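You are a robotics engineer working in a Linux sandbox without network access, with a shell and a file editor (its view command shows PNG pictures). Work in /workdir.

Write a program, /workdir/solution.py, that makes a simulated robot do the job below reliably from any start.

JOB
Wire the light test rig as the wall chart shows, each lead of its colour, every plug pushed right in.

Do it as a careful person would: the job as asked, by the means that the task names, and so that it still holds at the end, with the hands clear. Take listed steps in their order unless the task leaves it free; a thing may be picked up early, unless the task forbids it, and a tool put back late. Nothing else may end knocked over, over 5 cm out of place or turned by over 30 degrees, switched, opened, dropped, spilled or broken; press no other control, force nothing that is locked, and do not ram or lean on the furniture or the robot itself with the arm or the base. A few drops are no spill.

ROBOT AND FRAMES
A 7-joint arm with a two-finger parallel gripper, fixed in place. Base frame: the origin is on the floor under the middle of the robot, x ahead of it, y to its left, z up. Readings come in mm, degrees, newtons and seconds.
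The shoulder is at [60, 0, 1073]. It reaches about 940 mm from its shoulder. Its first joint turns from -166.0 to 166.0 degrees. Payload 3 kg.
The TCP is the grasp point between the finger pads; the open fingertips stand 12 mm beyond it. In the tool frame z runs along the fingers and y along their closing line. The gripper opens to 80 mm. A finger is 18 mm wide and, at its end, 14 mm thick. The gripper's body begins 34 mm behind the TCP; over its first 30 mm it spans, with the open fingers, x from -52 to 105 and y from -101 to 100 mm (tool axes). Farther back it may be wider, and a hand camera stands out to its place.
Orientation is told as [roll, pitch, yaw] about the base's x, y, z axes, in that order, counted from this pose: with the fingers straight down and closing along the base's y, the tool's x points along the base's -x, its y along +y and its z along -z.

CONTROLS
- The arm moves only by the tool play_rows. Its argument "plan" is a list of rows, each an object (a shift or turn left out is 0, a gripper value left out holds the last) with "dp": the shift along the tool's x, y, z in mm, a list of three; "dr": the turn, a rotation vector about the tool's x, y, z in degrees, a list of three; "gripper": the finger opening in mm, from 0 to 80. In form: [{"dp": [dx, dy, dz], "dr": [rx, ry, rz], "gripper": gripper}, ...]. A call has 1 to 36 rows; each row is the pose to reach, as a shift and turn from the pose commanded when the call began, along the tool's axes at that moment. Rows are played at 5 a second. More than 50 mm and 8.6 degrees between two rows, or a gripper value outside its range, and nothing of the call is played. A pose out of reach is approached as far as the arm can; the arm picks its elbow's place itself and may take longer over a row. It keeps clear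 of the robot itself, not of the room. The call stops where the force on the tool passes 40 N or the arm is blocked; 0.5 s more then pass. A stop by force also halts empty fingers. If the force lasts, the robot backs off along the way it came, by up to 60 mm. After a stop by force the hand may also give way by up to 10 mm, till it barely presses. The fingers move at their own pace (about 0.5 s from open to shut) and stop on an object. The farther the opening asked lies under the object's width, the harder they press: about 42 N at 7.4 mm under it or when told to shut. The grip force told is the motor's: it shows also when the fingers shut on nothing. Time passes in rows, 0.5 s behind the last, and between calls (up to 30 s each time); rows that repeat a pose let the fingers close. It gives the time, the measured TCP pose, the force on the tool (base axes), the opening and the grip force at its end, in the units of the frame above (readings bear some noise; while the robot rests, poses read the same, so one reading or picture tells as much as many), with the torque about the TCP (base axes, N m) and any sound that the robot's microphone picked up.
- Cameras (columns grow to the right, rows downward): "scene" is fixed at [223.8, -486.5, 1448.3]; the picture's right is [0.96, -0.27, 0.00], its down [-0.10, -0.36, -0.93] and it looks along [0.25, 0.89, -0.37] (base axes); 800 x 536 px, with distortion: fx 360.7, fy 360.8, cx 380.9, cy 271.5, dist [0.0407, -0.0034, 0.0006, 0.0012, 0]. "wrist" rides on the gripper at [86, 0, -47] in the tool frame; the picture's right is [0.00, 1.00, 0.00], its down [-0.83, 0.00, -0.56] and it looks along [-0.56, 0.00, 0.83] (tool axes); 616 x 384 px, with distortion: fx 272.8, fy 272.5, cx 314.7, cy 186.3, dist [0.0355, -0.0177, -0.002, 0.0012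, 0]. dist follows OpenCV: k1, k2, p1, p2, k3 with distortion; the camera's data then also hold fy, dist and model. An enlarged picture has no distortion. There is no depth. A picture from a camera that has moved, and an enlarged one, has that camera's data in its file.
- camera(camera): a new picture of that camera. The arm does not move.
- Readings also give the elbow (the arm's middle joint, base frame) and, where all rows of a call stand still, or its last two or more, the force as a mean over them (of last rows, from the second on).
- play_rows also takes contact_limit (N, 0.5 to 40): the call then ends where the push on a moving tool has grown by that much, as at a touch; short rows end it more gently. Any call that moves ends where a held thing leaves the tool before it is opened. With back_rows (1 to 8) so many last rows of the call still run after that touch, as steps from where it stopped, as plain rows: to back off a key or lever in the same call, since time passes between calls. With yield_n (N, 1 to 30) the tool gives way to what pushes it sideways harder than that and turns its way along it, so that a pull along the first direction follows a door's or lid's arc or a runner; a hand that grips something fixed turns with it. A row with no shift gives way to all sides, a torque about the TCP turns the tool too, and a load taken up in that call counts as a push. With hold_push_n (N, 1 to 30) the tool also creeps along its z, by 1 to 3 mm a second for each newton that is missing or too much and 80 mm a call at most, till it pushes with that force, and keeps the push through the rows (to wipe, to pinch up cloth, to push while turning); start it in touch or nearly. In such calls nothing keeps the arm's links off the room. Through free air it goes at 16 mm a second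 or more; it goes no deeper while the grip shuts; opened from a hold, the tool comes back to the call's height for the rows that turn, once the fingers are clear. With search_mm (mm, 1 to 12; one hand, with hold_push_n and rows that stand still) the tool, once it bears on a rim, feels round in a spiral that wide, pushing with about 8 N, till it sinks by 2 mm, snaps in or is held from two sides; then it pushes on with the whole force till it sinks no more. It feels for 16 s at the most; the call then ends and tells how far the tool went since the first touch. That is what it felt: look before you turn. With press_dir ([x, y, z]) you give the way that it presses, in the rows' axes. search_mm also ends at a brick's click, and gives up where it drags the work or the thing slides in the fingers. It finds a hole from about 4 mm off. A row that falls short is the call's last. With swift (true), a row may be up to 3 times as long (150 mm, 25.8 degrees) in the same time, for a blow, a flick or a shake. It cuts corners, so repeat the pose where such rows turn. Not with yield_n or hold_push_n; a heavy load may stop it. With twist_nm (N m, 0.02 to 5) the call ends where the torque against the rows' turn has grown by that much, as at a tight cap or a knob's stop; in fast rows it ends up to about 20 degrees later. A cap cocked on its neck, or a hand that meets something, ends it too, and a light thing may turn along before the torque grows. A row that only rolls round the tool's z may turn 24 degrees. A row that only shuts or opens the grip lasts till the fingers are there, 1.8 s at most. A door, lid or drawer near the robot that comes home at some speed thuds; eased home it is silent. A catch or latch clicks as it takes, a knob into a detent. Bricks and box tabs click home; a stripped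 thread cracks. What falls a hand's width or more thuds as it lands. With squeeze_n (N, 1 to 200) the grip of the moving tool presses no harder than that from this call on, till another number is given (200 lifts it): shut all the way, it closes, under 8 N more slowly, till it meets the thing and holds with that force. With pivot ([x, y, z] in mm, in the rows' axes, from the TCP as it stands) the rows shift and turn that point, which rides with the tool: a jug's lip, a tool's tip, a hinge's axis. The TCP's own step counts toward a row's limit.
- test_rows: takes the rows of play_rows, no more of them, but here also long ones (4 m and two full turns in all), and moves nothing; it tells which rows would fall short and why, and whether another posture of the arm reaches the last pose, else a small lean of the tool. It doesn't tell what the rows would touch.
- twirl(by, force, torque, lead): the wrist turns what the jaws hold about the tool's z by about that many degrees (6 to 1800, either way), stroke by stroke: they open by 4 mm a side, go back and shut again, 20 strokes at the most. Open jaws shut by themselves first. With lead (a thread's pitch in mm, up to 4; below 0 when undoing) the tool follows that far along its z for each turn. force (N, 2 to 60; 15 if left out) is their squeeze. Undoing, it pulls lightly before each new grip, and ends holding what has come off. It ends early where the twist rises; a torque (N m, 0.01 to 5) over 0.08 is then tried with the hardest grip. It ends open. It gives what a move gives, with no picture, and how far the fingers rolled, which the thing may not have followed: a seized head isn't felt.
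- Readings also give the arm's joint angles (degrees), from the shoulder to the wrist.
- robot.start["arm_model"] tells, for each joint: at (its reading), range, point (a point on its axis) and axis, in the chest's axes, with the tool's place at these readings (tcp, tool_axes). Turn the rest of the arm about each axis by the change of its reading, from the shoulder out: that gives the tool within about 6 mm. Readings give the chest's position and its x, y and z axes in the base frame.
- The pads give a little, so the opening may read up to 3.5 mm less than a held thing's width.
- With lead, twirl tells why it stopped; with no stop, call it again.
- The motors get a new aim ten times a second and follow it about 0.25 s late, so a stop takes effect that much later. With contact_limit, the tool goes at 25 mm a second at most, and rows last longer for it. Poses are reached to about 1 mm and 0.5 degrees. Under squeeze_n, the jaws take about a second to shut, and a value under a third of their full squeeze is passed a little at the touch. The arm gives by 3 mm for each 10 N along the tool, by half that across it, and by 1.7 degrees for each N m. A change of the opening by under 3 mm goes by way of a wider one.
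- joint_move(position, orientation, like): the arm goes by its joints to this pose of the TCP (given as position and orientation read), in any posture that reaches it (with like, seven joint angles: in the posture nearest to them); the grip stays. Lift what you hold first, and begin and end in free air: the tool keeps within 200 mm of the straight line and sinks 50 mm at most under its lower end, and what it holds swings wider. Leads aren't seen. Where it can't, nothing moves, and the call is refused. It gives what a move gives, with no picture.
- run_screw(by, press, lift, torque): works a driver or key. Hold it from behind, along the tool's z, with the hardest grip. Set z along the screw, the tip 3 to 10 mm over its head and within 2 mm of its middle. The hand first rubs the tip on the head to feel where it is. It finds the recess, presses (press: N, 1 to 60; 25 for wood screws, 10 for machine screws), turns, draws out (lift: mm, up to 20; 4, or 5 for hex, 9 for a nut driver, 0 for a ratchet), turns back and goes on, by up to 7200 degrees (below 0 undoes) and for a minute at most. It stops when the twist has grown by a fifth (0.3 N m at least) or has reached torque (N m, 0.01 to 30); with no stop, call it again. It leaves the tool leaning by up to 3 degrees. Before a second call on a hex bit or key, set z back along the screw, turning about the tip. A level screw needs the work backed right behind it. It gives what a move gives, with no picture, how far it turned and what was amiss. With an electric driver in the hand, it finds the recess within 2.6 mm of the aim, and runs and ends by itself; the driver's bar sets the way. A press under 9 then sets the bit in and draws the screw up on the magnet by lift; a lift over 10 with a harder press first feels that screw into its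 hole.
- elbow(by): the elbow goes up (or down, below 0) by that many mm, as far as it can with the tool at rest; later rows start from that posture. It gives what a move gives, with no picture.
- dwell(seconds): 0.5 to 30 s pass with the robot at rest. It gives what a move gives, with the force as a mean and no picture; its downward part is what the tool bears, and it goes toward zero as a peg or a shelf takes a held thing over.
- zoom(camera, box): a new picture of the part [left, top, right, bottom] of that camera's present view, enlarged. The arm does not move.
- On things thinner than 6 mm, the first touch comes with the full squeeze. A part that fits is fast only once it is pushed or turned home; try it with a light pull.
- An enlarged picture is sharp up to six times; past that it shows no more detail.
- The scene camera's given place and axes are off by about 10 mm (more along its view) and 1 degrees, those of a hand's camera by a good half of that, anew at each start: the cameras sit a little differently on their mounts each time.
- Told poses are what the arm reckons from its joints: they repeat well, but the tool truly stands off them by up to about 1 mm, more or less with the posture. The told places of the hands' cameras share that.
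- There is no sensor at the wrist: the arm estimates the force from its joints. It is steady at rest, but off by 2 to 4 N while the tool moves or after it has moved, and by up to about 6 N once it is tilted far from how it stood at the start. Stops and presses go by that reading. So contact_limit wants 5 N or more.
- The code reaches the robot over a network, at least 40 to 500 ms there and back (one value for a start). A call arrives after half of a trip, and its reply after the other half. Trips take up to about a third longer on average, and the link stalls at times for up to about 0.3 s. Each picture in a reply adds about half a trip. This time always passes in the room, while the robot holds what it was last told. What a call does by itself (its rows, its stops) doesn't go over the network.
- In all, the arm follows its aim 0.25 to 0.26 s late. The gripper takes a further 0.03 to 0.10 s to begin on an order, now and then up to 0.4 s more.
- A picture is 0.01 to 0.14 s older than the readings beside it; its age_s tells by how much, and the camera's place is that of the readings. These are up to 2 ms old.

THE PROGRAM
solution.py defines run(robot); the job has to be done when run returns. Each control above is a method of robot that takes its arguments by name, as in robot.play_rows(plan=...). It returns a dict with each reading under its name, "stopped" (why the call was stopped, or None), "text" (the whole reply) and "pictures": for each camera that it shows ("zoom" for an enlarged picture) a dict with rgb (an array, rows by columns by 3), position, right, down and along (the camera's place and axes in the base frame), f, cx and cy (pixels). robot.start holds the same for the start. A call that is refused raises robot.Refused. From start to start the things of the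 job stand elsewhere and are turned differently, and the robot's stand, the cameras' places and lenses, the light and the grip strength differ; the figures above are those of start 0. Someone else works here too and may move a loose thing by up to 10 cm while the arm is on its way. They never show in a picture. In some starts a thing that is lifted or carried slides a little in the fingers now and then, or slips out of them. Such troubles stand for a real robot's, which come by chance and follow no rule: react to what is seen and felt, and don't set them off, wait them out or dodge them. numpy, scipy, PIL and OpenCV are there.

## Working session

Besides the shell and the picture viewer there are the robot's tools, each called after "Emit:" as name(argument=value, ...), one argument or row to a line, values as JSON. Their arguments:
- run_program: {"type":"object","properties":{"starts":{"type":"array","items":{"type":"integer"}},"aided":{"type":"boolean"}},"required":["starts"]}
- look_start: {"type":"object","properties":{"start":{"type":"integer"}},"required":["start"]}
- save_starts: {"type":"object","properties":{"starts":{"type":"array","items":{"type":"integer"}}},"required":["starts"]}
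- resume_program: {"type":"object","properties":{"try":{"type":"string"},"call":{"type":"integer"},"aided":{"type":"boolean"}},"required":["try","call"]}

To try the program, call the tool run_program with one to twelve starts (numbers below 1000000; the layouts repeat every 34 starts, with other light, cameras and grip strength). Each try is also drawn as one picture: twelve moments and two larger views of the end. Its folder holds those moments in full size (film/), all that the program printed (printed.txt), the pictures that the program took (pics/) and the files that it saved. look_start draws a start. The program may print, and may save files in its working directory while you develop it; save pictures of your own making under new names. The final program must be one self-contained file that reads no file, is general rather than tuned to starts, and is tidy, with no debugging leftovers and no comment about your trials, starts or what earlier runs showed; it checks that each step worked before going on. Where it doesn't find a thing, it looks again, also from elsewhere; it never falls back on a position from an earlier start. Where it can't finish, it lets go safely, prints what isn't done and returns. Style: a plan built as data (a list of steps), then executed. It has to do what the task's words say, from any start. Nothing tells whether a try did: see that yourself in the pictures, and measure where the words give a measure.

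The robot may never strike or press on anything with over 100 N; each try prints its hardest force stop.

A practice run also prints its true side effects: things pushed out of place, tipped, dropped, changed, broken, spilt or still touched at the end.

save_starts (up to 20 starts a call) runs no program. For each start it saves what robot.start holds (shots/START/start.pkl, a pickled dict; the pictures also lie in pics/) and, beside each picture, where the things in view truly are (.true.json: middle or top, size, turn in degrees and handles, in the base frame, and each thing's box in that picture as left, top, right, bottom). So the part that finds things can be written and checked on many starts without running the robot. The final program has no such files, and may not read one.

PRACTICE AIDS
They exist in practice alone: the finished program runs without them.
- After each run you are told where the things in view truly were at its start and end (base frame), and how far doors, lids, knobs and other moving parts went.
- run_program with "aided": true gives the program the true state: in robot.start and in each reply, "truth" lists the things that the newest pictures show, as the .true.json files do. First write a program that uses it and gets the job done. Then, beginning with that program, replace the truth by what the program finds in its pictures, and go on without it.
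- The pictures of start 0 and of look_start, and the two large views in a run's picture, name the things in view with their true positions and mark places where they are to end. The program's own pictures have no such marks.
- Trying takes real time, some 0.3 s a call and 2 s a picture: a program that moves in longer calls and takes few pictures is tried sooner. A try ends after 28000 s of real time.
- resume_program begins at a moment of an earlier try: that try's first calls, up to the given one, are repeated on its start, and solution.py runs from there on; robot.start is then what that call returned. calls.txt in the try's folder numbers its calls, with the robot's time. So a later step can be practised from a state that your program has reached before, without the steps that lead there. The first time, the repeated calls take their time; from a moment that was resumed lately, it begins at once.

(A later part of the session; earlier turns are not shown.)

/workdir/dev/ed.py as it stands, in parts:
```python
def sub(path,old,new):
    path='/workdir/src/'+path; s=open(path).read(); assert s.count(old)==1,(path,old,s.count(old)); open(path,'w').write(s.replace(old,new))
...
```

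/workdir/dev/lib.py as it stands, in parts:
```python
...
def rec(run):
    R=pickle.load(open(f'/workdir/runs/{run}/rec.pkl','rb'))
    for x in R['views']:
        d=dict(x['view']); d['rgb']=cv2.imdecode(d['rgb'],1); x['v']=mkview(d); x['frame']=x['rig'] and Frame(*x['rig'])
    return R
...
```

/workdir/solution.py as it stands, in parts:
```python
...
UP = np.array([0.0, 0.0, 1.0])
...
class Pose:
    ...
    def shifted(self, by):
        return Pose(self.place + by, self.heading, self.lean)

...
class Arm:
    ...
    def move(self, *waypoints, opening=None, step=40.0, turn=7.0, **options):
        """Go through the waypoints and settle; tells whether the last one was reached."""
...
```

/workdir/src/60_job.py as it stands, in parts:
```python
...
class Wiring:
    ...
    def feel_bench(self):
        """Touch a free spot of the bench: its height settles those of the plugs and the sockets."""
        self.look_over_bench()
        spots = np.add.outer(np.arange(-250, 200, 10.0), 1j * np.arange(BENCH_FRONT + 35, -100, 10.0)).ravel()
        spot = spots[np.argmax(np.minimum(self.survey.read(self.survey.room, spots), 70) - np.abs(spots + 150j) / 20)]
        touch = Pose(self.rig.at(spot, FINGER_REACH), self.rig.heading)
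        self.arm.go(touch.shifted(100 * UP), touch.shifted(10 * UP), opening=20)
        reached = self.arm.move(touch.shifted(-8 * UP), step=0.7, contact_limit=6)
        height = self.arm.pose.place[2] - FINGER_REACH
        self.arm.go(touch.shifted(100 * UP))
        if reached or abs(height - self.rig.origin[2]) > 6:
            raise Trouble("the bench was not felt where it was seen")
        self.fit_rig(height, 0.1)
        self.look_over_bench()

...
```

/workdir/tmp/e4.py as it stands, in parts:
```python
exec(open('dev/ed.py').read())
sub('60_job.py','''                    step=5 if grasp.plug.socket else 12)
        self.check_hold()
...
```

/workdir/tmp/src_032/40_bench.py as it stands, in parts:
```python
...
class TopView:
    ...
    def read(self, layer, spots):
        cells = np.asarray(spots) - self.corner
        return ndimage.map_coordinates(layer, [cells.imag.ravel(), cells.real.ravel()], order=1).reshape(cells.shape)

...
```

```bash
cd /workdir; grep -h "play28 {'contact_limit': 6}\|play2[0-9] {'contact_limit': 6} at .* w19\|play2[0-9] {'contact_limit': 6} at .* w20" runs/03[0-9]_*/log.txt runs/02[0-9]_*/log.txt | cut -c1-190 | head -90; grep -l "passed its limit" runs/*/log.txt
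```

```text
   #25 t46  play27 {'contact_limit': 6} at -59.6,-293.1,14.2 w19.8 f[-1.  1.  1.] q[ 54  21   5 157 -30   3  43] stopped in row 13: the force on the tool changed by as much as was asked; the
   #24 t40  play28 {'contact_limit': 6} at -20.2,-212.4,12.8 w20.0 f[-0.  1.  1.] q[ 77  27  -6 141  12  12  15] stopped in row 18: the force on the tool changed by as much as was asked; the
   #24 t43  play28 {'contact_limit': 6} at 0.7,-153.2,14.0 w19.7 f[-2.  0.  1.] q[ 38  25   7 146 -18  10  16] stopped in row 13: the force on the tool passed its limit at 40 N (the readings
   #24 t48  play28 {'contact_limit': 6} at -0.4,-292.3,14.1 w20.4 f[-0. -1.  1.] q[ 68  23  -4 150  11   7   9] stopped in row 16: the force on the tool changed by as much as was asked; the 
   #24 t40  play28 {'contact_limit': 6} at -50.2,-251.8,13.9 w20.4 f[-1. -1.  0.] q[ 48  21   0 155   0   3   4] stopped in row 15: the force on the tool changed by as much as was asked; the
   #25 t45  play27 {'contact_limit': 6} at -60.1,-262.6,13.9 w20.2 f[-1. -0. -1.] q[ 52  21   0 157   5   2   1] stopped in row 15: the force on the tool changed by as much as was asked; the
   #25 t42  play29 {'contact_limit': 6} at 10.1,-272.7,12.4 w20.0 f[ 0. -0.  1.] q[ 56  18  -3 166 -13  -4  21] stopped in row 17: the force on the tool changed by as much as was asked; the 
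   #24 t44  play29 {'contact_limit': 6} at 29.8,-263.3,13.7 w20.3 f[ 0. -0. -1.] q[ 33  28   8 139 -16  13  11] stopped in row 17: the force on the tool changed by as much as was asked; the 
   #25 t48  play29 {'contact_limit': 6} at -180.3,-292.2,13.6 w19.6 f[-0.  1.  1.] q[ 68  30  11 134 -20  17  52] stopped in row 17: the force on the tool changed by as much as was asked; th
   #24 t41  play28 {'contact_limit': 6} at -60.2,-292.9,13.5 w20.4 f[-1.  0. -1.] q[ 54  21   5 157 -30   3  44] stopped in row 15: the force on the tool changed by as much as was asked; the
   #24 t44  play29 {'contact_limit': 6} at 29.3,-163.7,13.9 w20.2 f[-0.  0.  2.] q[ 33  37  10 119 -14  25   8] stopped in row 17: the force on the tool changed by as much as was asked; the 
   #24 t44  play28 {'contact_limit': 6} at 29.6,-162.7,14.0 w19.9 f[ 0. -0. -1.] q[ 44  37   0 119   0  24  -1] stopped in row 15: the force on the tool changed by as much as was asked; the 
   #24 t36  play28 {'contact_limit': 6} at 19.5,-161.9,14.4 w19.9 f[ 2. -0.  1.] q[ 53  33   3 128  -4  19  15] stopped in row 17: the force on the tool changed by as much as was asked; the 
   #24 t45  play28 {'contact_limit': 6} at -180.2,-292.9,13.8 w20.0 f[-1.  0.  1.] q[ 73  30   8 135 -13  16  47] stopped in row 17: the force on the tool changed by as much as was asked; th
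   #24 t39  play27 {'contact_limit': 6} at -0.1,-212.8,13.3 w19.8 f[-0. -1.  4.] q[ 52  32  -8 129  13  19 -13] stopped in row 17: the force on the tool changed by as much as was asked; the 
   #24 t40  play29 {'contact_limit': 6} at 29.9,-162.7,13.2 w20.5 f[ 1. -1.  1.] q[ 48  37  -3 119   4  24  -4] stopped in row 17: the force on the tool changed by as much as was asked; the 
   #24 t44  play28 {'contact_limit': 6} at 20.3,-212.9,13.8 w20.3 f[0. 0. 2.] q[ 42  28   7 138 -14  14  16] stopped in row 16: the force on the tool changed by as much as was asked; the com
   #26 t44  play28 {'contact_limit': 6} at 70.0,-253.3,13.5 w20.1 f[ 0.  0. -0.] q[ 43  22  -2 155  13   4 -18] stopped in row 17: the force on the tool changed by as much as was asked; the 
   #24 t39  play29 {'contact_limit': 6} at 49.6,-172.5,14.2 w19.6 f[-0.  1.  1.] q[ 44  32   8 130 -12  19  17] stopped in row 16: the force on the tool changed by as much as was asked; the 
   #24 t46  play27 {'contact_limit': 6} at -99.9,-102.7,13.2 w20.0 f[-0. -0.  3.] q[ 63  39  -5 114   8  27   7] stopped in row 16: the force on the tool changed by as much as was asked; the
   #25 t44  play29 {'contact_limit': 6} at 29.9,-273.2,13.8 w20.4 f[-1.  1.  1.] q[ 34  23   6 150 -17   7  12] stopped in row 17: the force on the tool changed by as much as was asked; the 
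   #24 t41  play27 {'contact_limit': 6} at 31.3,-213.0,13.2 w20.2 f[-0. -1.  1.] q[ -5  31   8 132 -14  17  16] stopped in row 16: the force on the tool changed by as much as was asked; the 
   #25 t47  play28 {'contact_limit': 6} at 130.0,-202.2,14.0 w19.6 f[-0. -0.  1.] q[ 24  30   6 135 -11  16  -5] stopped in row 16: the force on the tool changed by as much as was asked; the
   #24 t43  play28 {'contact_limit': 6} at -0.0,-243.2,13.7 w20.4 f[1. 1. 1.] q[ 51  25  -2 145   5  10  -1] stopped in row 16: the force on the tool changed by as much as was asked; the com
   #24 t39  play28 {'contact_limit': 6} at 39.8,-232.5,12.5 w20.5 f[ 0. -1.  0.] q[ 58  26  -6 143  14  11  -6] stopped in row 18: the force on the tool changed by as much as was asked; the 
   #24 t47  play29 {'contact_limit': 6} at -101.0,-143.5,12.7 w20.0 f[-1. -0.  0.] q[ 49  37  12 120 -18  24  30] stopped in row 19: the force on the tool changed by as much as was asked; th
   #24 t45  play27 {'contact_limit': 6} at 21.0,-152.5,12.8 w19.5 f[ 1. -0.  3.] q[ 55  34   1 126  -1  20  12] stopped in row 16: the force on the tool changed by as much as was asked; the 
   #24 t44  play28 {'contact_limit': 6} at -0.3,-212.9,13.8 w19.6 f[-1. -1. -0.] q[ 27  33  12 129 -20  20  11] stopped in row 16: the force on the tool changed by as much as was asked; the 
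   #24 t45  play28 {'contact_limit': 6} at -100.7,-152.4,14.0 w19.5 f[-0.  1.  1.] q[ 79  38 -11 118  16  25  12] stopped in row 16: the force on the tool changed by as much as was asked; th
   #25 t52  play29 {'contact_limit': 6} at 29.9,-163.3,13.6 w19.8 f[ 1. -3. -1.] q[ 50  37  -5 119   7  24  -6] stopped in row 18: the force on the tool changed by as much as was asked; the 
   #24 t50  play27 {'contact_limit': 6} at 70.2,-253.0,13.8 w20.4 f[-1.  2. -2.] q[ 38  21   0 155   0   4  -7] stopped in row 15: the force on the tool changed by as much as was asked; the 
   #25 t49  play29 {'contact_limit': 6} at -100.5,-102.2,13.1 w19.8 f[-1. -1.  0.] q[ 56  39   1 114  -1  26  12] stopped in row 18: the force on the tool changed by as much as was asked; th
   #25 t46  play29 {'contact_limit': 6} at 129.8,-202.9,13.2 w20.0 f[1. 1. 0.] q[ 25  30   6 135 -11  16  -4] stopped in row 15: the force on the tool changed by as much as was asked; the co
runs/027_start132/log.txt
runs/036_start220/log.txt
```

```bash
cd /workdir; cat dev/extra.py | head -80; cat dev/build.sh; sed -n 18,30p runs/034_start213/calls.txt; tail -5 runs/034_start213/calls.txt
```

```text
#!/bin/bash
cd /workdir
if [ "$1" = clean ]; then cat src/*.py > solution.py; else
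(cat src/*.py; python - "$1" <<'P'
import sys
print(open('dev/debug.py').read().replace('EXTRA',open(sys.argv[1]).read() if sys.argv[1] else ''))
P
) > solution.py; fi
python -m py_compile solution.py && wc -l solution.py
18 30.8 s play_rows
19 31.1 s camera
20 33.9 s play_rows
21 34.1 s camera
22 36.7 s play_rows
23 37.0 s camera
24 42.3 s play_rows
25 45.8 s play_rows
26 47.5 s play_rows
27 50.9 s play_rows
28 52.9 s joint_move
29 53.2 s camera
30 55.9 s play_rows
306 691.1 s play_rows
307 691.4 s camera
308 694.2 s play_rows
309 694.4 s camera
310 697.7 s play_rowscat: dev/extra.py: No such file or directory
```

```bash
cd /workdir; grep -h "passed its limit" runs/027_start132/log.txt | cut -c1-300 | head -3; python3 - <<'P'
exec(open('dev/lib.py').read())
r=rec('036_start220')
print(type(r), len(r))
try:
    for i in (22,23,24): 
        x=r[i]
        print(type(x), x.keys() if hasattr(x,'keys') else len(x))
except Exception as e: print(e)
P
cat dev/debug.py | head -70
```

```text
   #245 t539 pick play9  at 116.1,-202.1,25.6 w2.6 f[-0. -2.  7.] q[ 34  27   0 137   1  16  -1] stopped in row 4: the force on the tool passed its limit at 40 N (the readings are from after the stop); the commanded pose is now the measured one 
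<class 'dict'> 4
22


import pickle, functools, time, traceback
_run=run; LOG=open('log.txt','w'); REC=dict(views=[],events=[]); CTX=dict(job=None,stack=[])
def log(*a):
    print(*a,file=LOG); LOG.flush()
def _c(z): return f"({z.real:.0f},{z.imag:.0f})"
def _plug(p): return f"{p.colour[0] if p.colour!='black' else 'k'}{_c(p.spot)}@{np.angle(p.way/1j,deg=True):.0f}"
def _truth(job,truth):
    out=[]
    for t in truth or []:
        if 'plug' in t['name']:
            s,n,z=job.rig.local(t['centre']); out.append((t['name'].split()[0],round(float(s),1),round(float(n),1),round(float(z),1),round(wrap(t['yaw']+90-job.rig.heading)),t.get('tilt')))
    return out
class Spy:
    def __init__(s,robot): s.r=robot; s.start=robot.start; s.Refused=robot.Refused; s.k=0; s.truth=None
    def __getattr__(s,name):
        def call(**kw):
            r=getattr(s.r,name)(**kw); s.k+=1; job=CTX['job']
            if 'truth' in r and r.get('pictures'): s.truth=r['truth']
            if name not in('camera','zoom') and job and job.rig:
                p=job.rig.local(r['position']); opts={k:v for k,v in kw.items() if k not in('plan','press_dir')}
                f=np.array(r.get('mean force',r['ft_force']))@job.rig.axes.T
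                extra={k:v for k,v in r.items() if k in('heard','the tool went since the first touch')}
                log(f"   #{s.k} t{r['clock']:.0f} {'/'.join(CTX['stack'][1:])} {name[:4]}{len(kw.get('plan',[]))} {opts or ''} at {p[0]:.1f},{p[1]:.1f},{p[2]:.1f} w{r['gripper_width']:.1f} f{np.round(f)} q{np.round(r['joint angles']).astype(int)}",r['stopped'] or '',extra or '')
                if kw.get('hold_push_n'): log('      TEXT',r['text'].replace('\n',' | '))
            return r
        return call
def traced(cls,name,after=None,before=None):
    f=getattr(cls,name)
    @functools.wraps(f)
    def g(self,*a,**k):
        CTX['job']=self; CTX['stack'].append(name)
        try:
            if before: before(self,*a)
            r=f(self,*a,**k)
            if after: after(self,r,*a)
            return r
        except Trouble as e:
            log('TROUBLE in',name,e); raise
        finally: CTX['stack'].pop()
    setattr(cls,name,g)
_vo=Eye.view_of
def _view_of(self,picture):
    v=_vo(self,picture); job=CTX['job']
    if True:
        d=dict(v.__dict__); d['rgb']=cv2.imencode('.png',v.rgb)[1]
        REC['views'].append(dict(view=d,stack=list(CTX['stack']),k=job.robot.k,rig=job.rig and (job.rig.origin,job.rig.heading),seated=list(job.filled),sockets=dict(job.sockets),truth=job.robot.truth,held=job.held and {**job.held.grasp.__dict__,'plug':job.held.plug.__dict__}))
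    return v
Eye.view_of=_view_of
def _check(job):
    T=[t for t in job.robot.truth or [] if 'black' in t['name']]
    return ''
def a_survey(job,r,*a): log(f"SURVEY v{len(REC['views'])-1}",*[_plug(p)+f":{p.likeness:.2f}" for p in sorted(job.survey.loose,key=lambda p:p.spot.real)],'| IN',*[f"{p.socket[:3]}{p.socket[-2:]}:{p.likeness:.1f},{p.spot.imag+12.5:.0f}" for p in job.survey.inserted],'| TW',*[round(g[0]-job.twins.guesses[0][0]) for g in job.twins.guesses[1:]],_check(job))
def a_move(job,m,lead,*a):
    g=m.grasp; log('MOVE',m.goal.socket,'PLUG' if m.plugs_in else 'SHIFT',f"cost {m.cost:.2f} swing {m.swing:.0f}",g and f'{_plug(g.plug)} f{g.facing} {_c(complex(g.along))} a{g.aside} k{g.skew} g{g.gap} l{g.lift} d{g.plug.dip}')
for n in ('find_rig','find_sockets','read_chart','wire','pick','carry','lay_down','let_go','insert','push_in','press_home','look_from_aside','recover','rise','inspect','tug','check_seat','check_hold','lower'):
    if hasattr(Wiring,n): traced(Wiring,n)
traced(Wiring,'handiest_order',lambda job,r:log('NOTE order',[l.sockets[1] for l in r]))
traced(Wiring,'feel_bench',lambda job,r:log('RIG',job.rig,job.eye.mount.round(2)))
traced(Wiring,'look_over_bench',a_survey); traced(Wiring,'choose_move',a_move); traced(Wiring,'look_closer',lambda job,r,*a:(LOG.write(f'  v{len(REC["views"])-1} '),a_move(job,r[1],None)))
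_dip=TopView.dip
def _dip2(self,side,plug):
    d=_dip(self,side,plug); job=CTX['job']; T=[t for t in _truth(job,job.robot.truth) if abs(complex(t[1],t[2])-plug.spot)<10]
    log('   DIP',d,'true',[(t[5],t[3]) for t in T],'base',round(abs(side.nadir-self.nadir))); return d
TopView.dip=_dip2
EXTRA
def run(robot):
    try: _run(Spy(robot))
    except Exception: log(traceback.format_exc()); print(traceback.format_exc())
```

```bash
cd /workdir; python3 - <<'P'
exec(open('dev/ed.py').read())
sub('60_job.py',"""touch.shifted(10 * UP), opening=20)
        reached = self.arm.move(touch.shifted(-8 * UP), step=0.7, contact_limit=6)""","""touch.shifted(8 * UP), opening=20)
        reached = self.arm.move(touch.shifted(-7 * UP), step=0.5, contact_limit=6)""")
P
dev/build.sh clean; awk 'length>120' solution.py | wc -l; python3 -m pyflakes solution.py 2>&1 | head; grep -n "open(\|pickle\|truth\|imwrite\|np.save" solution.py; cp solution.py tmp/solution_037.py; rm -rf tmp/src_037; cp -r src tmp/src_037; cat src/20_view.py src/30_rig.py src/35_chart.py
```

```text
1404 solution.py
0
python3.13: No module named pyflakes
# ---------------------------------------------------------------- pictures

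class View:
    """A picture with its camera. `mount` corrects the camera's told place and axes."""

    def __init__(self, picture, mount=None, hand=None):
        self.rgb, self.hand = np.asarray(picture["rgb"]), hand
        self.told_place = np.array(picture["position"], float)
        self.told_axes = Rotation.from_matrix([picture["right"], picture["down"], picture["along"]]).as_matrix()
        self.focal = np.array([picture["f"], picture.get("fy", picture["f"])], float)
        self.centre = np.array([picture["cx"], picture["cy"]], float)
        self.distortion = np.array(picture.get("dist", np.zeros(5)), float)
        self.correct(np.zeros(6) if mount is None else mount)

    def correct(self, mount):
        self.place = self.told_place + mount[:3] @ self.told_axes
        self.axes = Rotation.from_rotvec(mount[3:], degrees=True).as_matrix() @ self.told_axes

    def pixel(self, points):
        seen = (np.asarray(points, float) - self.place) @ self.axes.T
        x, y = np.moveaxis(np.clip(seen[..., :2] / np.maximum(seen[..., 2:], 1.0), -1.8, 1.8), -1, 0)
        k1, k2, p1, p2, k3 = self.distortion
        r = x * x + y * y
        gain = 1 + r * (k1 + r * (k2 + r * k3))
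        bent = np.stack([x * gain + 2 * p1 * x * y + p2 * (r + 2 * x * x),
                         y * gain + 2 * p2 * x * y + p1 * (r + 2 * y * y)], -1)
        return bent * self.focal + self.centre

    def ray(self, pixels):
        bent = (np.asarray(pixels, float) - self.centre) / self.focal
        flat = cv2.undistortPoints(bent.reshape(-1, 1, 2), np.eye(3), self.distortion).reshape(bent.shape)
        return unit(np.concatenate([flat, np.ones_like(flat[..., :1])], -1) @ self.axes)

    def at_height(self, pixels, height):
        ray = self.ray(pixels)
        return self.place + ray * ((height - self.place[2]) / ray[..., 2:])

    def sample(self, points, image=None):
        """The picture's values at a 2-D grid of points."""
        pixels = self.pixel(points).astype(np.float32)
        return cv2.remap(self.rgb if image is None else image, pixels[..., 0], pixels[..., 1], cv2.INTER_LINEAR)

    def outline(self, *solids):
        """A mask of the pixels that convex solids, given by their corners, cover."""
        mask = np.zeros(self.rgb.shape[:2], np.uint8)
        for solid in solids:
            cv2.fillConvexPoly(mask, cv2.convexHull(np.round(self.pixel(solid)).astype(np.int32)), 1)
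        return mask

    def unhidden(self):
        """A mask of the pixels that the fingers leave free."""
        place, axes, width = self.hand
        finger = np.vstack([corners((-12, width / 2 - 3, -6), (10, width / 2 + 18, 13.5)),
                            corners((-13, width / 2 - 3, -45), (13, width / 2 + 32, -30))])
        mask = 1 - self.outline(*(place + finger * (1, side, 1) @ axes.T for side in (1, -1)))
        mask[[0, 1, -2, -1]] = mask[:, [0, 1, -2, -1]] = 0
        return mask


class Eye:
    """The hand camera."""

    def __init__(self, arm):
        self.arm, self.mount = arm, np.zeros(6)
        view = View(arm.robot.start["pictures"]["wrist"])
        self.seat = arm.axes.T @ (view.place - arm.pose.place), view.axes @ arm.axes

    def view_of(self, picture):
        return View(picture, self.mount, (self.arm.pose.place, self.arm.axes, self.arm.width))

    def look(self):
        return self.view_of(self.arm.robot.camera(camera="wrist")["pictures"]["wrist"])

    def pose_for(self, place, heading, tilt):
        """The hand's pose that puts the camera there, looking `tilt` ahead of straight down."""
        along = self.seat[1][2]
        pose = Pose(place, heading, tilt - np.degrees(np.arctan2(-along[0], along[2])))
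        return pose.shifted(-pose.axes @ self.seat[0])


def purity(rgb):
    """By how much red, green and blue each exceed the other two."""
    return rgb - np.maximum(np.roll(rgb, 1, -1), np.roll(rgb, 2, -1))

# ---------------------------------------------------------------- finding the rig

def rig_guesses(view, shoulder):
    """Rig frames that would explain a row of a red, a green and a blue lamp, best first."""
    rgb = cv2.GaussianBlur(view.rgb, (0, 0), 1).astype(np.float32)
    tint, lamps = purity(rgb) / (rgb + 15), []
    for i, least in enumerate((0.5, 0.25, 0.3)):
        mask = cv2.morphologyEx((tint[..., i] > least).astype(np.uint8), cv2.MORPH_OPEN, disc(2.9))
        _, _, stats, middles = cv2.connectedComponentsWithStats(mask)
        places = view.at_height(middles, USUAL_BENCH_HEIGHT + 60)
        depths = (places - view.place) @ view.axes[2]
        areas = stats[:, cv2.CC_STAT_AREA] * (depths / view.focal[0]) ** 2
        lamps.append(places[1:][((depths > 0) & (areas > 1500) & (areas < 25000))[1:]])
    guesses = []
    for red, green, blue in itertools.product(*lamps):
        misfit = abs(np.linalg.norm(blue - red) - (SOCKETS["blue IN"] - SOCKETS["red IN"])) \
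            + 2 * np.linalg.norm((red + blue) / 2 - green)
        middle = Frame((red + green + blue) / 3, heading_of(blue - red) + 90)
        rig = Frame(middle.world(-SOCKETS["green IN"], -BOX_DEPTH / 2, -60), middle.heading)
        s, n, _ = rig.local(shoulder)
        if misfit < 90 and abs(s) < 400 and -900 < n < -450:
            guesses.append((misfit + abs(s) / 10 + abs(n) / 10, rig))
    return [rig for _, rig in sorted(guesses, key=lambda guess: guess[0])]


def frames_about(rig):
    """Frames that differ from a guessed one by as much as such a guess may be off; the nearest come first."""
    for turn, shift in itertools.product((0, -6, 6, -12, 12), (0, -20, 20)):
        lamps = Frame(rig.world(SOCKETS["green IN"], shift, 0), rig.heading + turn)
        yield Frame(lamps.world(-SOCKETS["green IN"], 0, 0), lamps.heading)


def dark_discs(view, rig):
    """The pixels of the socket-sized dark discs on the boxes' fronts."""
    scale = 0.5
    along, up = np.meshgrid(np.arange(-420, 360, scale), np.arange(-5, 90, scale))
    points = rig.world(along, 0, up)
    shade = view.sample(points, view.rgb.max(2).astype(np.float32))
    smooth = cv2.GaussianBlur(shade, (0, 0), 1 / scale)
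    around = cv2.erode(smooth, disc(7.5 / scale) - np.pad(disc(6 / scale), 3))
    contrast = (around - smooth) / (around + 10) * cv2.erode(view.sample(points, view.unhidden()), disc(8 / scale))
    pixels = []
    for peak in zip(*np.nonzero((contrast > 0.2) & (contrast == cv2.dilate(contrast, disc(6 / scale))))):
        depth = around[peak] - smooth[peak]
        dark = np.clip((around[peak] - shade) / depth - 0.3, 0, 0.4) / 0.4
        dark *= np.hypot(along - along[peak], up - up[peak]) < 5
        if 15 < dark.sum() * scale ** 2 < 60:
            pixels.append(view.pixel(np.tensordot(dark, points, 2) / dark.sum()))
    return np.reshape(pixels, (-1, 2))


def socket_marks(view, rig, slack):
    """Name the dark discs by the sockets' spacing; they may lie `slack` off their due places."""
    pixels, built, best, marks = dark_discs(view, rig), np.array(list(SOCKETS.values())), 0, {}
    if len(pixels) < 2:
        return marks
    seen = rig.local(view.at_height(pixels, rig.origin[2] + SOCKET_Z)) @ (1, 1j, 0)
    for (i, j), (a, b) in itertools.product(itertools.permutations(range(len(seen)), 2),
                                            itertools.combinations(range(len(built)), 2)):
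        stretch = (seen[j] - seen[i]) / (built[b] - built[a])
        due = seen[i] + stretch * (built - built[a])
        off = np.abs(due[:, None] - seen)
        found = (off.min(1) < 3) & (np.abs(due - built) < slack)
        score = found.sum() - np.abs(due - built).mean() / (4 * slack)
        if abs(stretch - 1) < 0.15 and score > best:
            best = score
            marks = {name: pixels[k] for name, k, hit in zip(SOCKETS, off.argmin(1), found) if hit}
    return marks


def colours_before(view, rig, place):
    """The colours that show right before a socket, apart from the black of its own hole."""
    along, up = np.mgrid[-10:11, -10:11]
    rgb = view.sample(rig.world(place + along, -3, SOCKET_Z + up)).astype(np.float32)
    tinted, shade = purity(rgb) / (rgb + 15) > 0.22, rgb.max(-1)
    dark = (shade < 0.55 * np.median(shade)) & ~ndimage.binary_dilation(tinted.any(-1), iterations=2)
    shares = [*tinted.mean((0, 1)), dark.mean() - 0.08]
    return {colour for colour, share in zip(COLOURS, shares) if share > 0.08}


def adjust(sightings, rig, mount, height_doubt):
    """Fit the rig's frame, its sockets' places and the camera's mount to all socket sightings."""
    names, built = list(SOCKETS), np.array(list(SOCKETS.values()))

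    def unpack(x):
        return Frame(rig.origin + x[6:9], rig.heading + x[9]), built + x[10:]

    def misfit(x):
        frame, places = unpack(x)
        terms = [x[:3] / 20, x[3:6] / 2, [x[8] / height_doubt], [x[9] / 30], x[10:] / 2]
        for view, marks in sightings:
            view.correct(x[:6])
            for name, pixel in marks.items():
                point = frame.world(places[names.index(name)], 0, SOCKET_Z)
                terms.append((view.pixel(point) - pixel) / view.focal * np.linalg.norm(point - view.place))
        return np.concatenate(terms)

    fit = optimize.least_squares(misfit, np.r_[mount, np.zeros(4 + len(names))], loss="soft_l1", f_scale=0.7)
    frame, places = unpack(fit.x)
    return frame, dict(zip(names, places)), fit.x[:6], float(np.sqrt(np.mean(misfit(fit.x)[8 + len(names):] ** 2)))


# ---------------------------------------------------------------- reading the chart

@dataclass(frozen=True)
class Lead:
    colour: str
    sockets: tuple

    def __str__(self):
        return f"{self.colour} lead from {self.sockets[0]} to {self.sockets[1]}"


def charted_leads(view, rig):
    """The leads that the chart shows: a wire drops from each socket and meets its mate at its foot."""
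    along, up = np.meshgrid(np.arange(-400, 400, 0.5), np.arange(420, 110, -0.5))
    points = rig.world(along, WALL, up)
    rgb = view.sample(points).astype(np.float32)
    paper = cv2.morphologyEx(cv2.GaussianBlur(rgb, (0, 0), 1), cv2.MORPH_CLOSE, np.ones((1, 25), np.uint8))
    ratio = rgb / (paper + 1)
    ink = (ratio.min(-1) < 0.62) * cv2.erode(view.sample(points, view.unhidden()), np.ones((1, 25), np.uint8))
    upright = cv2.morphologyEx(ink, cv2.MORPH_OPEN, np.ones((20, 1), np.uint8))
    counts = (np.diff(upright.astype(int), axis=1) > 0).sum(1)
    band = np.nonzero(ndimage.binary_erosion(counts == len(SOCKETS), iterations=12))[0]
    if not len(band):
        return []
    row, wires = band[-1], []
    for (columns,), name in zip(ndimage.find_objects(ndimage.label(upright[row])[0]), SOCKETS):
        column = (columns.start + columns.stop) // 2
        tint = purity(ratio[row - 10:row + 10, column].mean(0))
        drawn = ndimage.binary_closing(upright[row - 20:, column - 6:column + 7].any(1), iterations=12)
        wires.append((COLOURS[tint.argmax()] if tint.max() > 0.12 else "black", drawn[20:].argmin(), name))
    leads = []
    while wires:
        colour, foot, name = wires.pop(0)
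        mates = [wire for wire in wires if wire[0] == colour and abs(wire[1] - foot) < 20]
        if not mates:
            return []
        wires.remove(mates[0])
        leads.append(Lead(colour, (name, mates[0][2])))
    return leads
```

```bash
cd /workdir; cat src/40_bench.py
```

```text
# ---------------------------------------------------------------- seeing the leads

def patch(along, across):
    """Spots that fill a rectangle of a plug's own plane, and its mirror image beyond the axis."""
    spots = np.add.outer(*(np.linspace(a, b, int((b - a) / 2.5) + 2) * k for (a, b), k in ((along, 1), (across, 1j))))
    return np.r_[spots.ravel(), spots.ravel().conj()]


# What a plug shows and what it does not: weight, paint (else its own colour), spots.
PLUG_LOOKS = [(1.0, None, patch((-13, 13), (1, 6))), (-0.5, None, patch((-13, 13), (8.5, 10.5))),
              (-0.3, None, patch((15.5, 18), (1, 6))), (-0.3, None, patch((-21, -17), (5.5, 7.5))),
              (0.4, "black", patch((-23, -16), (0.5, 2))), (-0.3, "black", patch((16, 22), (0.5, 2))),
              (0.2, None, patch((-29, -26), (0.5, 1))), (-2.0, "bare", patch((-11, 11), (0.5, 5.5)))]
REAR_LOOKS = [(0.5, None, patch((-14.5, -12), (4, 6))), (-0.4, None, patch((-20.5, -18), (5, 7))),
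              (0.5, "black", patch((-23, -18), (0.5, 2))), (0.2, None, patch((-30, -27), (0.5, 1)))]
BENCH_MAP = np.add.outer(1j * np.arange(BENCH_FRONT, 0), np.arange(BENCH_LEFT, BENCH_RIGHT))
FIT_STAGES = [(4, np.arange(0, 360, 15)), (4, np.r_[-8:9:8, 164:197:8]), (1.5, np.arange(-12, 13, 4)),
              (0.5, np.arange(-3, 4))]


@dataclass(eq=False)
class Plug:
    """A plug's middle and the way that its tip points, as complex numbers s + n j; it may dip its tip."""
    colour: str
    spot: complex
    way: complex
    likeness: float = 0.0
    socket: str = None
    dip: float = 0.0

    @property
    def tail(self):
        return self.spot - self.way * PLUG_LENGTH / 2

    def overlaps(self, other):
        mine, theirs = (plug.spot + plug.way * np.arange(-12, 13, 3) for plug in (self, other))
        return np.abs(mine[:, None] - theirs).min() < 9


class TopView:
    """A picture redrawn as a map of the bench with 1 mm cells, and split by the leads' colours."""

    def __init__(self, view, rig):
        self.view, self.rig, self.corner = view, rig, BENCH_MAP[0, 0]
        self.nadir = rig.spot_of(view.place)
        points = rig.at(BENCH_MAP, PLUG_RADIUS)
        self.seen = cv2.erode(view.sample(points, view.unhidden()), disc(3), borderValue=0).astype(np.float32)
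        rgb = view.sample(points)
        rgb[self.seen == 0] = np.median(rgb[self.seen > 0], axis=0)
        ground = cv2.resize(cv2.medianBlur(rgb[::3, ::3].copy(), 21), rgb.shape[1::-1])
        ratio = rgb / cv2.GaussianBlur(ground.astype(np.float32) + 1, (0, 0), 5)
        tint = purity(ratio)
        matt = cv2.morphologyEx(ratio.max(-1), cv2.MORPH_OPEN, disc(2))
        paints = [*np.moveaxis((tint - 0.06) / (0.5, 0.22, 0.33), -1, 0),
                  (0.65 - matt) / 0.3 - 6 * np.maximum(tint.max(-1) - 0.06, 0)]
        self.paint = {colour: np.clip(paint, 0, 1) * self.seen for colour, paint in zip(COLOURS, paints)}
        self.paint["bare"] = (np.max(list(self.paint.values()), 0) < 0.35).astype(np.float32)

    def read(self, layer, spots):
        cells = np.asarray(spots) - self.corner
        return ndimage.map_coordinates(layer, [cells.imag.ravel(), cells.real.ravel()], order=1).reshape(cells.shape)

    def lowered(self, spots, z=SOCKET_Z):
        """Where raised things show on this map."""
        height = self.rig.local(self.view.place)[2]
        return self.nadir + (spots - self.nadir) * (height - PLUG_RADIUS) / (height - z)

    def socket_plug(self, due):
        """A plug that is due in a socket, as its rear shows; its likeness is low if the socket is empty."""
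        spots = due.spot + np.add.outer(np.arange(-2, 2.1, 1.0), 1j * np.arange(-11, 5, 0.5)).ravel()
        scores = sum(weight * self.read(self.paint[paint or due.colour], self.lowered(spots[:, None] + 1j * shape))
                     .mean(1) for weight, paint, shape in REAR_LOOKS)
        return replace(due, spot=spots[scores.argmax()], likeness=scores.max())

    def as_shown(self, plug):
        """The plug, put where its cable begins on this map."""
        return replace(plug, spot=self.lowered(plug.tail) + plug.spot - plug.tail) if plug.socket else plug

    def likeness(self, colour, spots, ways):
        return sum(weight * self.read(self.paint[paint or colour], spots[:, None] + ways[:, None] * shape).mean(1)
                   for weight, paint, shape in PLUG_LOOKS)

    def fit(self, colour, spot):
        """The plug near a spot that is most like what the map shows."""
        way = 1.0
        for shift, turns in FIT_STAGES:
            steps = shift * np.arange(-2, 3)
            a, b, turn = (grid.ravel() for grid in np.meshgrid(steps, steps[1:-1], turns))
            ways = way * np.exp(1j * np.radians(turn))
            spots = spot + ways * (a + 1j * b)
            scores = self.likeness(colour, spots, ways)
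            spot, way = spots[scores.argmax()], ways[scores.argmax()]
        return Plug(colour, spot, way, scores.max())

    def dip(self, side_view, plug):
        """How far its cable tips a plug onto its nose: the slope at which this map and one from aside agree."""
        def mismatch(dip, aside):
            heights = PLUG_RADIUS + (PLUG_BODY / 2 - shape.real) * np.tan(np.radians(dip))
            mine, theirs = (top.read(top.paint[plug.colour], top.lowered(plug.spot + plug.way * (shape + off), heights))
                            for top, off in ((self, 0), (side_view, 1j * aside)))
            return np.mean((mine - theirs) ** 2) + (aside ** 2 + abs(dip) / 4) / 1000

        shape = np.add.outer(np.arange(-36, PLUG_BODY / 2, 1.5), 1j * np.arange(-11, 11.1, 0.5)).ravel()
        return min(itertools.product(range(-6, 33, 2), np.arange(-2.5, 2.6, 0.5)), key=lambda fit: mismatch(*fit))[0]

    def plugs(self, colour, reach):
        """The loose plugs of a colour within `reach` to either side of the camera."""
        depth = cv2.distanceTransform((self.paint[colour] > 0.4).astype(np.uint8), cv2.DIST_L2, 5)
        depth[np.abs((BENCH_MAP - self.nadir).real) > reach] = 0
        found = []
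        while depth.max() > 4:
            row, column = np.unravel_index(depth.argmax(), depth.shape)
            found.append(self.fit(colour, BENCH_MAP[row, column]))
            middle = found[-1].spot - self.corner
            for x, y in ((column, row), (middle.real, middle.imag)):
                cv2.circle(depth, (int(x), int(y)), 9, 0, -1)
        return found

    def cable(self, colour):
        """Masks of the thin lines of a colour, and of what may hide such lines."""
        drawn = (self.paint[colour] > 0.45).astype(np.uint8)
        hidden = np.max([self.seen == 0, cv2.morphologyEx(drawn, cv2.MORPH_OPEN, disc(5))]
                        + [self.paint[other] > 0.3 for other in COLOURS if other != colour], 0)
        hidden = cv2.dilate(hidden.astype(np.uint8), disc(2)) > 0
        return (drawn > 0) & ~hidden, hidden

    def follow(self, plug, length):
        """Step by step, the likeliest courses of a plug's cable, with their last ways and their costs."""
        drawn, hidden = self.cable(plug.colour)
        off = np.minimum((ndimage.distance_transform_edt(~drawn) / 3) ** 2, np.where(hidden, 0.4, 1.2)) - 0.6
        turns = np.radians([-160, -45, -32, -22, -15, -9, -4, 0, 4, 9, 15, 22, 32, 45, 160, 180])
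        courses, ways = np.array([[self.as_shown(plug).tail]]), np.array([-plug.way])
        bends = costs = np.zeros(1)
        for _ in range(int(length / CABLE_STEP)):
            ways = ways[:, None] * np.exp(1j * turns)
            spots = courses[:, -1:] + ways * CABLE_STEP
            costs = (costs[:, None] + 0.9 + self.read(off, spots) + self.read(off, spots + ways * CABLE_STEP) / 2
                     + np.minimum(2 * turns ** 2 + 4 * (turns - bends[:, None]) ** 2, 4)).ravel()
            spots, ways, order = spots.ravel(), ways.ravel(), costs.argsort()
            cells = np.round(spots / 2.5) + 1000 * np.round(np.angle(ways) / 0.2)
            kept = order[np.sort(np.unique(cells[order], return_index=True)[1])[:600]]
            courses, bends = np.c_[courses[kept // len(turns)], spots[kept]], turns[kept % len(turns)]
            ways, costs = ways[kept], costs[kept]
            yield courses, ways, costs

    def course(self, plug, length):
        """The likeliest course of a plug's cable, and where along it the cable shows."""
        *_, (courses, _, _) = self.follow(plug, length)
        near = cv2.dilate(self.cable(plug.colour)[0].astype(np.float32), disc(1.5))
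        return courses[0], self.read(near, courses[0]) > 0.5

    def links(self, plugs):
        """For each two plugs, how unlike one cable the best course between them is, and that course."""
        best = {}
        for plug in plugs:
            due = CABLE_LENGTHS[plug.colour]
            for courses, ways, costs in self.follow(plug, due + 80):
                misfit = max(abs(CABLE_STEP * (courses.shape[1] - 1) - due) - 35, 0) / 8
                for other in plugs:
                    arrival = costs + misfit + np.abs(courses[:, -1] - self.as_shown(other).tail) / 3 \
                        + 2 * np.abs(ways - other.way)
                    best[frozenset((plug, other))] = min(
                        best.get(frozenset((plug, other)), (np.inf, None)), (arrival.min(), courses[arrival.argmin()]),
                        key=lambda link: link[0])
        return best

    def covered(self, colour, courses):
        """The area of a colour's cable that lies along some courses."""
        along = np.zeros(self.seen.shape, np.uint8)
        for cells in (course - self.corner for course in courses):
            cv2.polylines(along, [np.c_[cells.real, cells.imag].round().astype(np.int32)], False, 1, 9)
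        return np.sum(self.cable(colour)[0] * along, dtype=int)


def hanging_cables(tops):
    """A map of the cables that two top views agree on only at some height over the bench."""
    def shared(masks, z):
        cells = [(top.lowered(BENCH_MAP, z) - top.corner).astype(np.complex64) for top in tops]
        return np.bitwise_and(*(cv2.remap(mask, cell.real, cell.imag, cv2.INTER_NEAREST)
                                for mask, cell in zip(masks, cells)))

    drawn = [np.stack([top.paint[colour] > 0.45 for colour in COLOURS], -1).astype(np.uint8) for top in tops]
    lying = cv2.dilate(shared(drawn, 2) | shared(drawn, PLUG_RADIUS), disc(5))
    return np.max([shared([mask & ~lying for mask in drawn], z) for z in range(14, 60, 4)], (0, 3))


class Twins:
    """Keeps track of which ends belong together where two leads share a colour.

    A guess has a cost, four ends (two of one lead, then two of the other) and for each end a leeway,
    which tells how readily it may have moved since.
    """
    STILL, DRAGGED = 12.0, 50.0

    def __init__(self):
        self.guesses, self.stirred = [(0.0, (None,) * 4, (self.STILL,) * 4)], True

    def note(self, plug, moved):
        """Take in that the hand puts a plug somewhere else, which may drag its mate along."""
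        for k, (cost, ends, leeways) in enumerate(self.guesses):
            for i in (i for i, end in enumerate(ends) if end is plug):
                self.guesses[k] = (cost, ends[:i] + (moved,) + ends[i + 1:],
                                   leeways[:i ^ 1] + (self.DRAGGED,) + leeways[(i ^ 1) + 1:])
                self.stirred = True

    @staticmethod
    def drift(old, new, leeway):
        if old is None or new is None:
            return 0.0
        if new.socket:
            return 50.0 * (new.socket != old.socket)
        return min(abs(new.spot - old.spot) + 25 * abs(new.way - old.way), 150) / leeway

    @staticmethod
    def side_by_side(a, b):
        """Whether two plugs lie as the ends of one lead do when it is laid out folded."""
        across = (b.spot - a.spot) / a.way
        apart = abs(across.imag) + 1j * across.real
        return not (a.socket or b.socket) and abs(a.way - b.way) < 0.3 and abs(apart - 52) < 12

    def looks(self, pairing, links, top):
        """How badly a pairing fits the picture."""
        whole = [pair for pair in pairing if None not in pair]
        shown = sum(top.covered(next(iter(pair)).colour, [links[pair][1] for pair in whole]) for pair in whole[:1])
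        return sum(min(links[pair][0], 20) - 8 * self.side_by_side(*pair) for pair in whole) - shown / 50

    def pairs(self, ends, top):
        """Sort the ends now seen into two leads."""
        steps = [(sum(map(self.drift, before, order, leeways)), cost, before, order)
                 for order in itertools.permutations((ends + [None] * 4)[:4]) for cost, before, leeways in self.guesses]
        links = top.links(ends) if self.stirred or min(step[0] for step in steps) > 3 else None
        best = {}
        for drift, cost, before, order in sorted(steps, key=lambda step: step[0] + step[1]):
            pairing = frozenset((frozenset(order[:2]), frozenset(order[2:])))
            if pairing not in best:
                best[pairing] = (cost + drift + (self.looks(pairing, links, top) if links else 0),
                                 tuple(new or old for new, old in zip(order, before)), (self.STILL,) * 4)
        self.guesses, self.stirred = sorted(best.values(), key=lambda guess: guess[0]), False
        likeliest = self.guesses[0][1]
        return [[end for end in pair if end in ends] for pair in (likeliest[:2], likeliest[2:])]


class Survey:
    """The plugs in the sockets and on the bench, and the room between the leads, from top views."""

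    def __init__(self, tops, seats):
        self.tops, self.read = tops, tops[0].read
        found = [max((top.socket_plug(due) for top in tops if abs((top.nadir - due.spot).real) < 175),
                     key=lambda plug: plug.likeness) for due in seats]
        self.inserted = [plug for plug in found if plug.likeness > 0.45]
        sighted = [(plug.likeness - abs(plug.spot - top.nadir) / 2000, plug)
                   for top in tops for colour in COLOURS for plug in top.plugs(colour, 175)
                   if not any(plug.overlaps(top.as_shown(other)) for other in self.inserted)]
        self.loose = []
        for _, plug in sorted(sighted, key=lambda sighting: -sighting[0]):
            if plug.likeness > 0.55 and not any(plug.overlaps(other) for other in self.loose):
                self.loose.append(plug)
        nearest = np.argmin([np.abs((BENCH_MAP - top.nadir).real) + 1000 * (1 - top.seen) for top in tops], 0)
        self.cover = {colour: np.choose(nearest, [top.paint[colour] > least for top in tops]).astype(np.float32)
                      for colour, least in zip(COLOURS, (0.4, 0.4, 0.4, 0.75))}
        self.clutter = np.max(list(self.cover.values()), 0)
        self.bodies, self.hanging = np.zeros((2, *BENCH_MAP.shape), np.float32)
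        for pair in zip(tops, tops[1:]):
            self.hanging[hanging_cables(pair) > 0] = 1
        for plug in self.loose:
            ends = [plug.spot + plug.way * along - tops[0].corner for along in (-8, 8)]
            cv2.line(self.bodies, *((round(end.real), round(end.imag)) for end in ends), 1.0, 11)
        self.room = cv2.distanceTransform((self.clutter + self.bodies == 0).astype(np.uint8), cv2.DIST_L2, 5)

    def top_over(self, spot):
        return min(self.tops, key=lambda top: abs(top.nadir - spot))

    def foreign(self, plug, spots):
        """How many of some spots show other things: cables beside the plug, cables across it, and other plugs."""
        own = (spots - plug.spot) / plug.way
        on_plug = (np.abs(own.imag) < np.interp(own.real, (-30, -18, 17, 17.1), (6, 10, 10, 4), left=0)) \
            & (own.real < PLUG_LENGTH / 2 + 2)
        on_body = (np.abs(own.imag) < 5) & (np.abs(own.real) < 10)
        across = sum(self.read(self.cover[colour], spots[on_body if colour == "black" else on_plug]).sum()
                     for colour in COLOURS if colour != plug.colour)
        return np.array([self.read(self.clutter, spots[~on_plug]).sum(), across,
                         self.read(self.bodies, spots[~on_plug]).sum()])
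```

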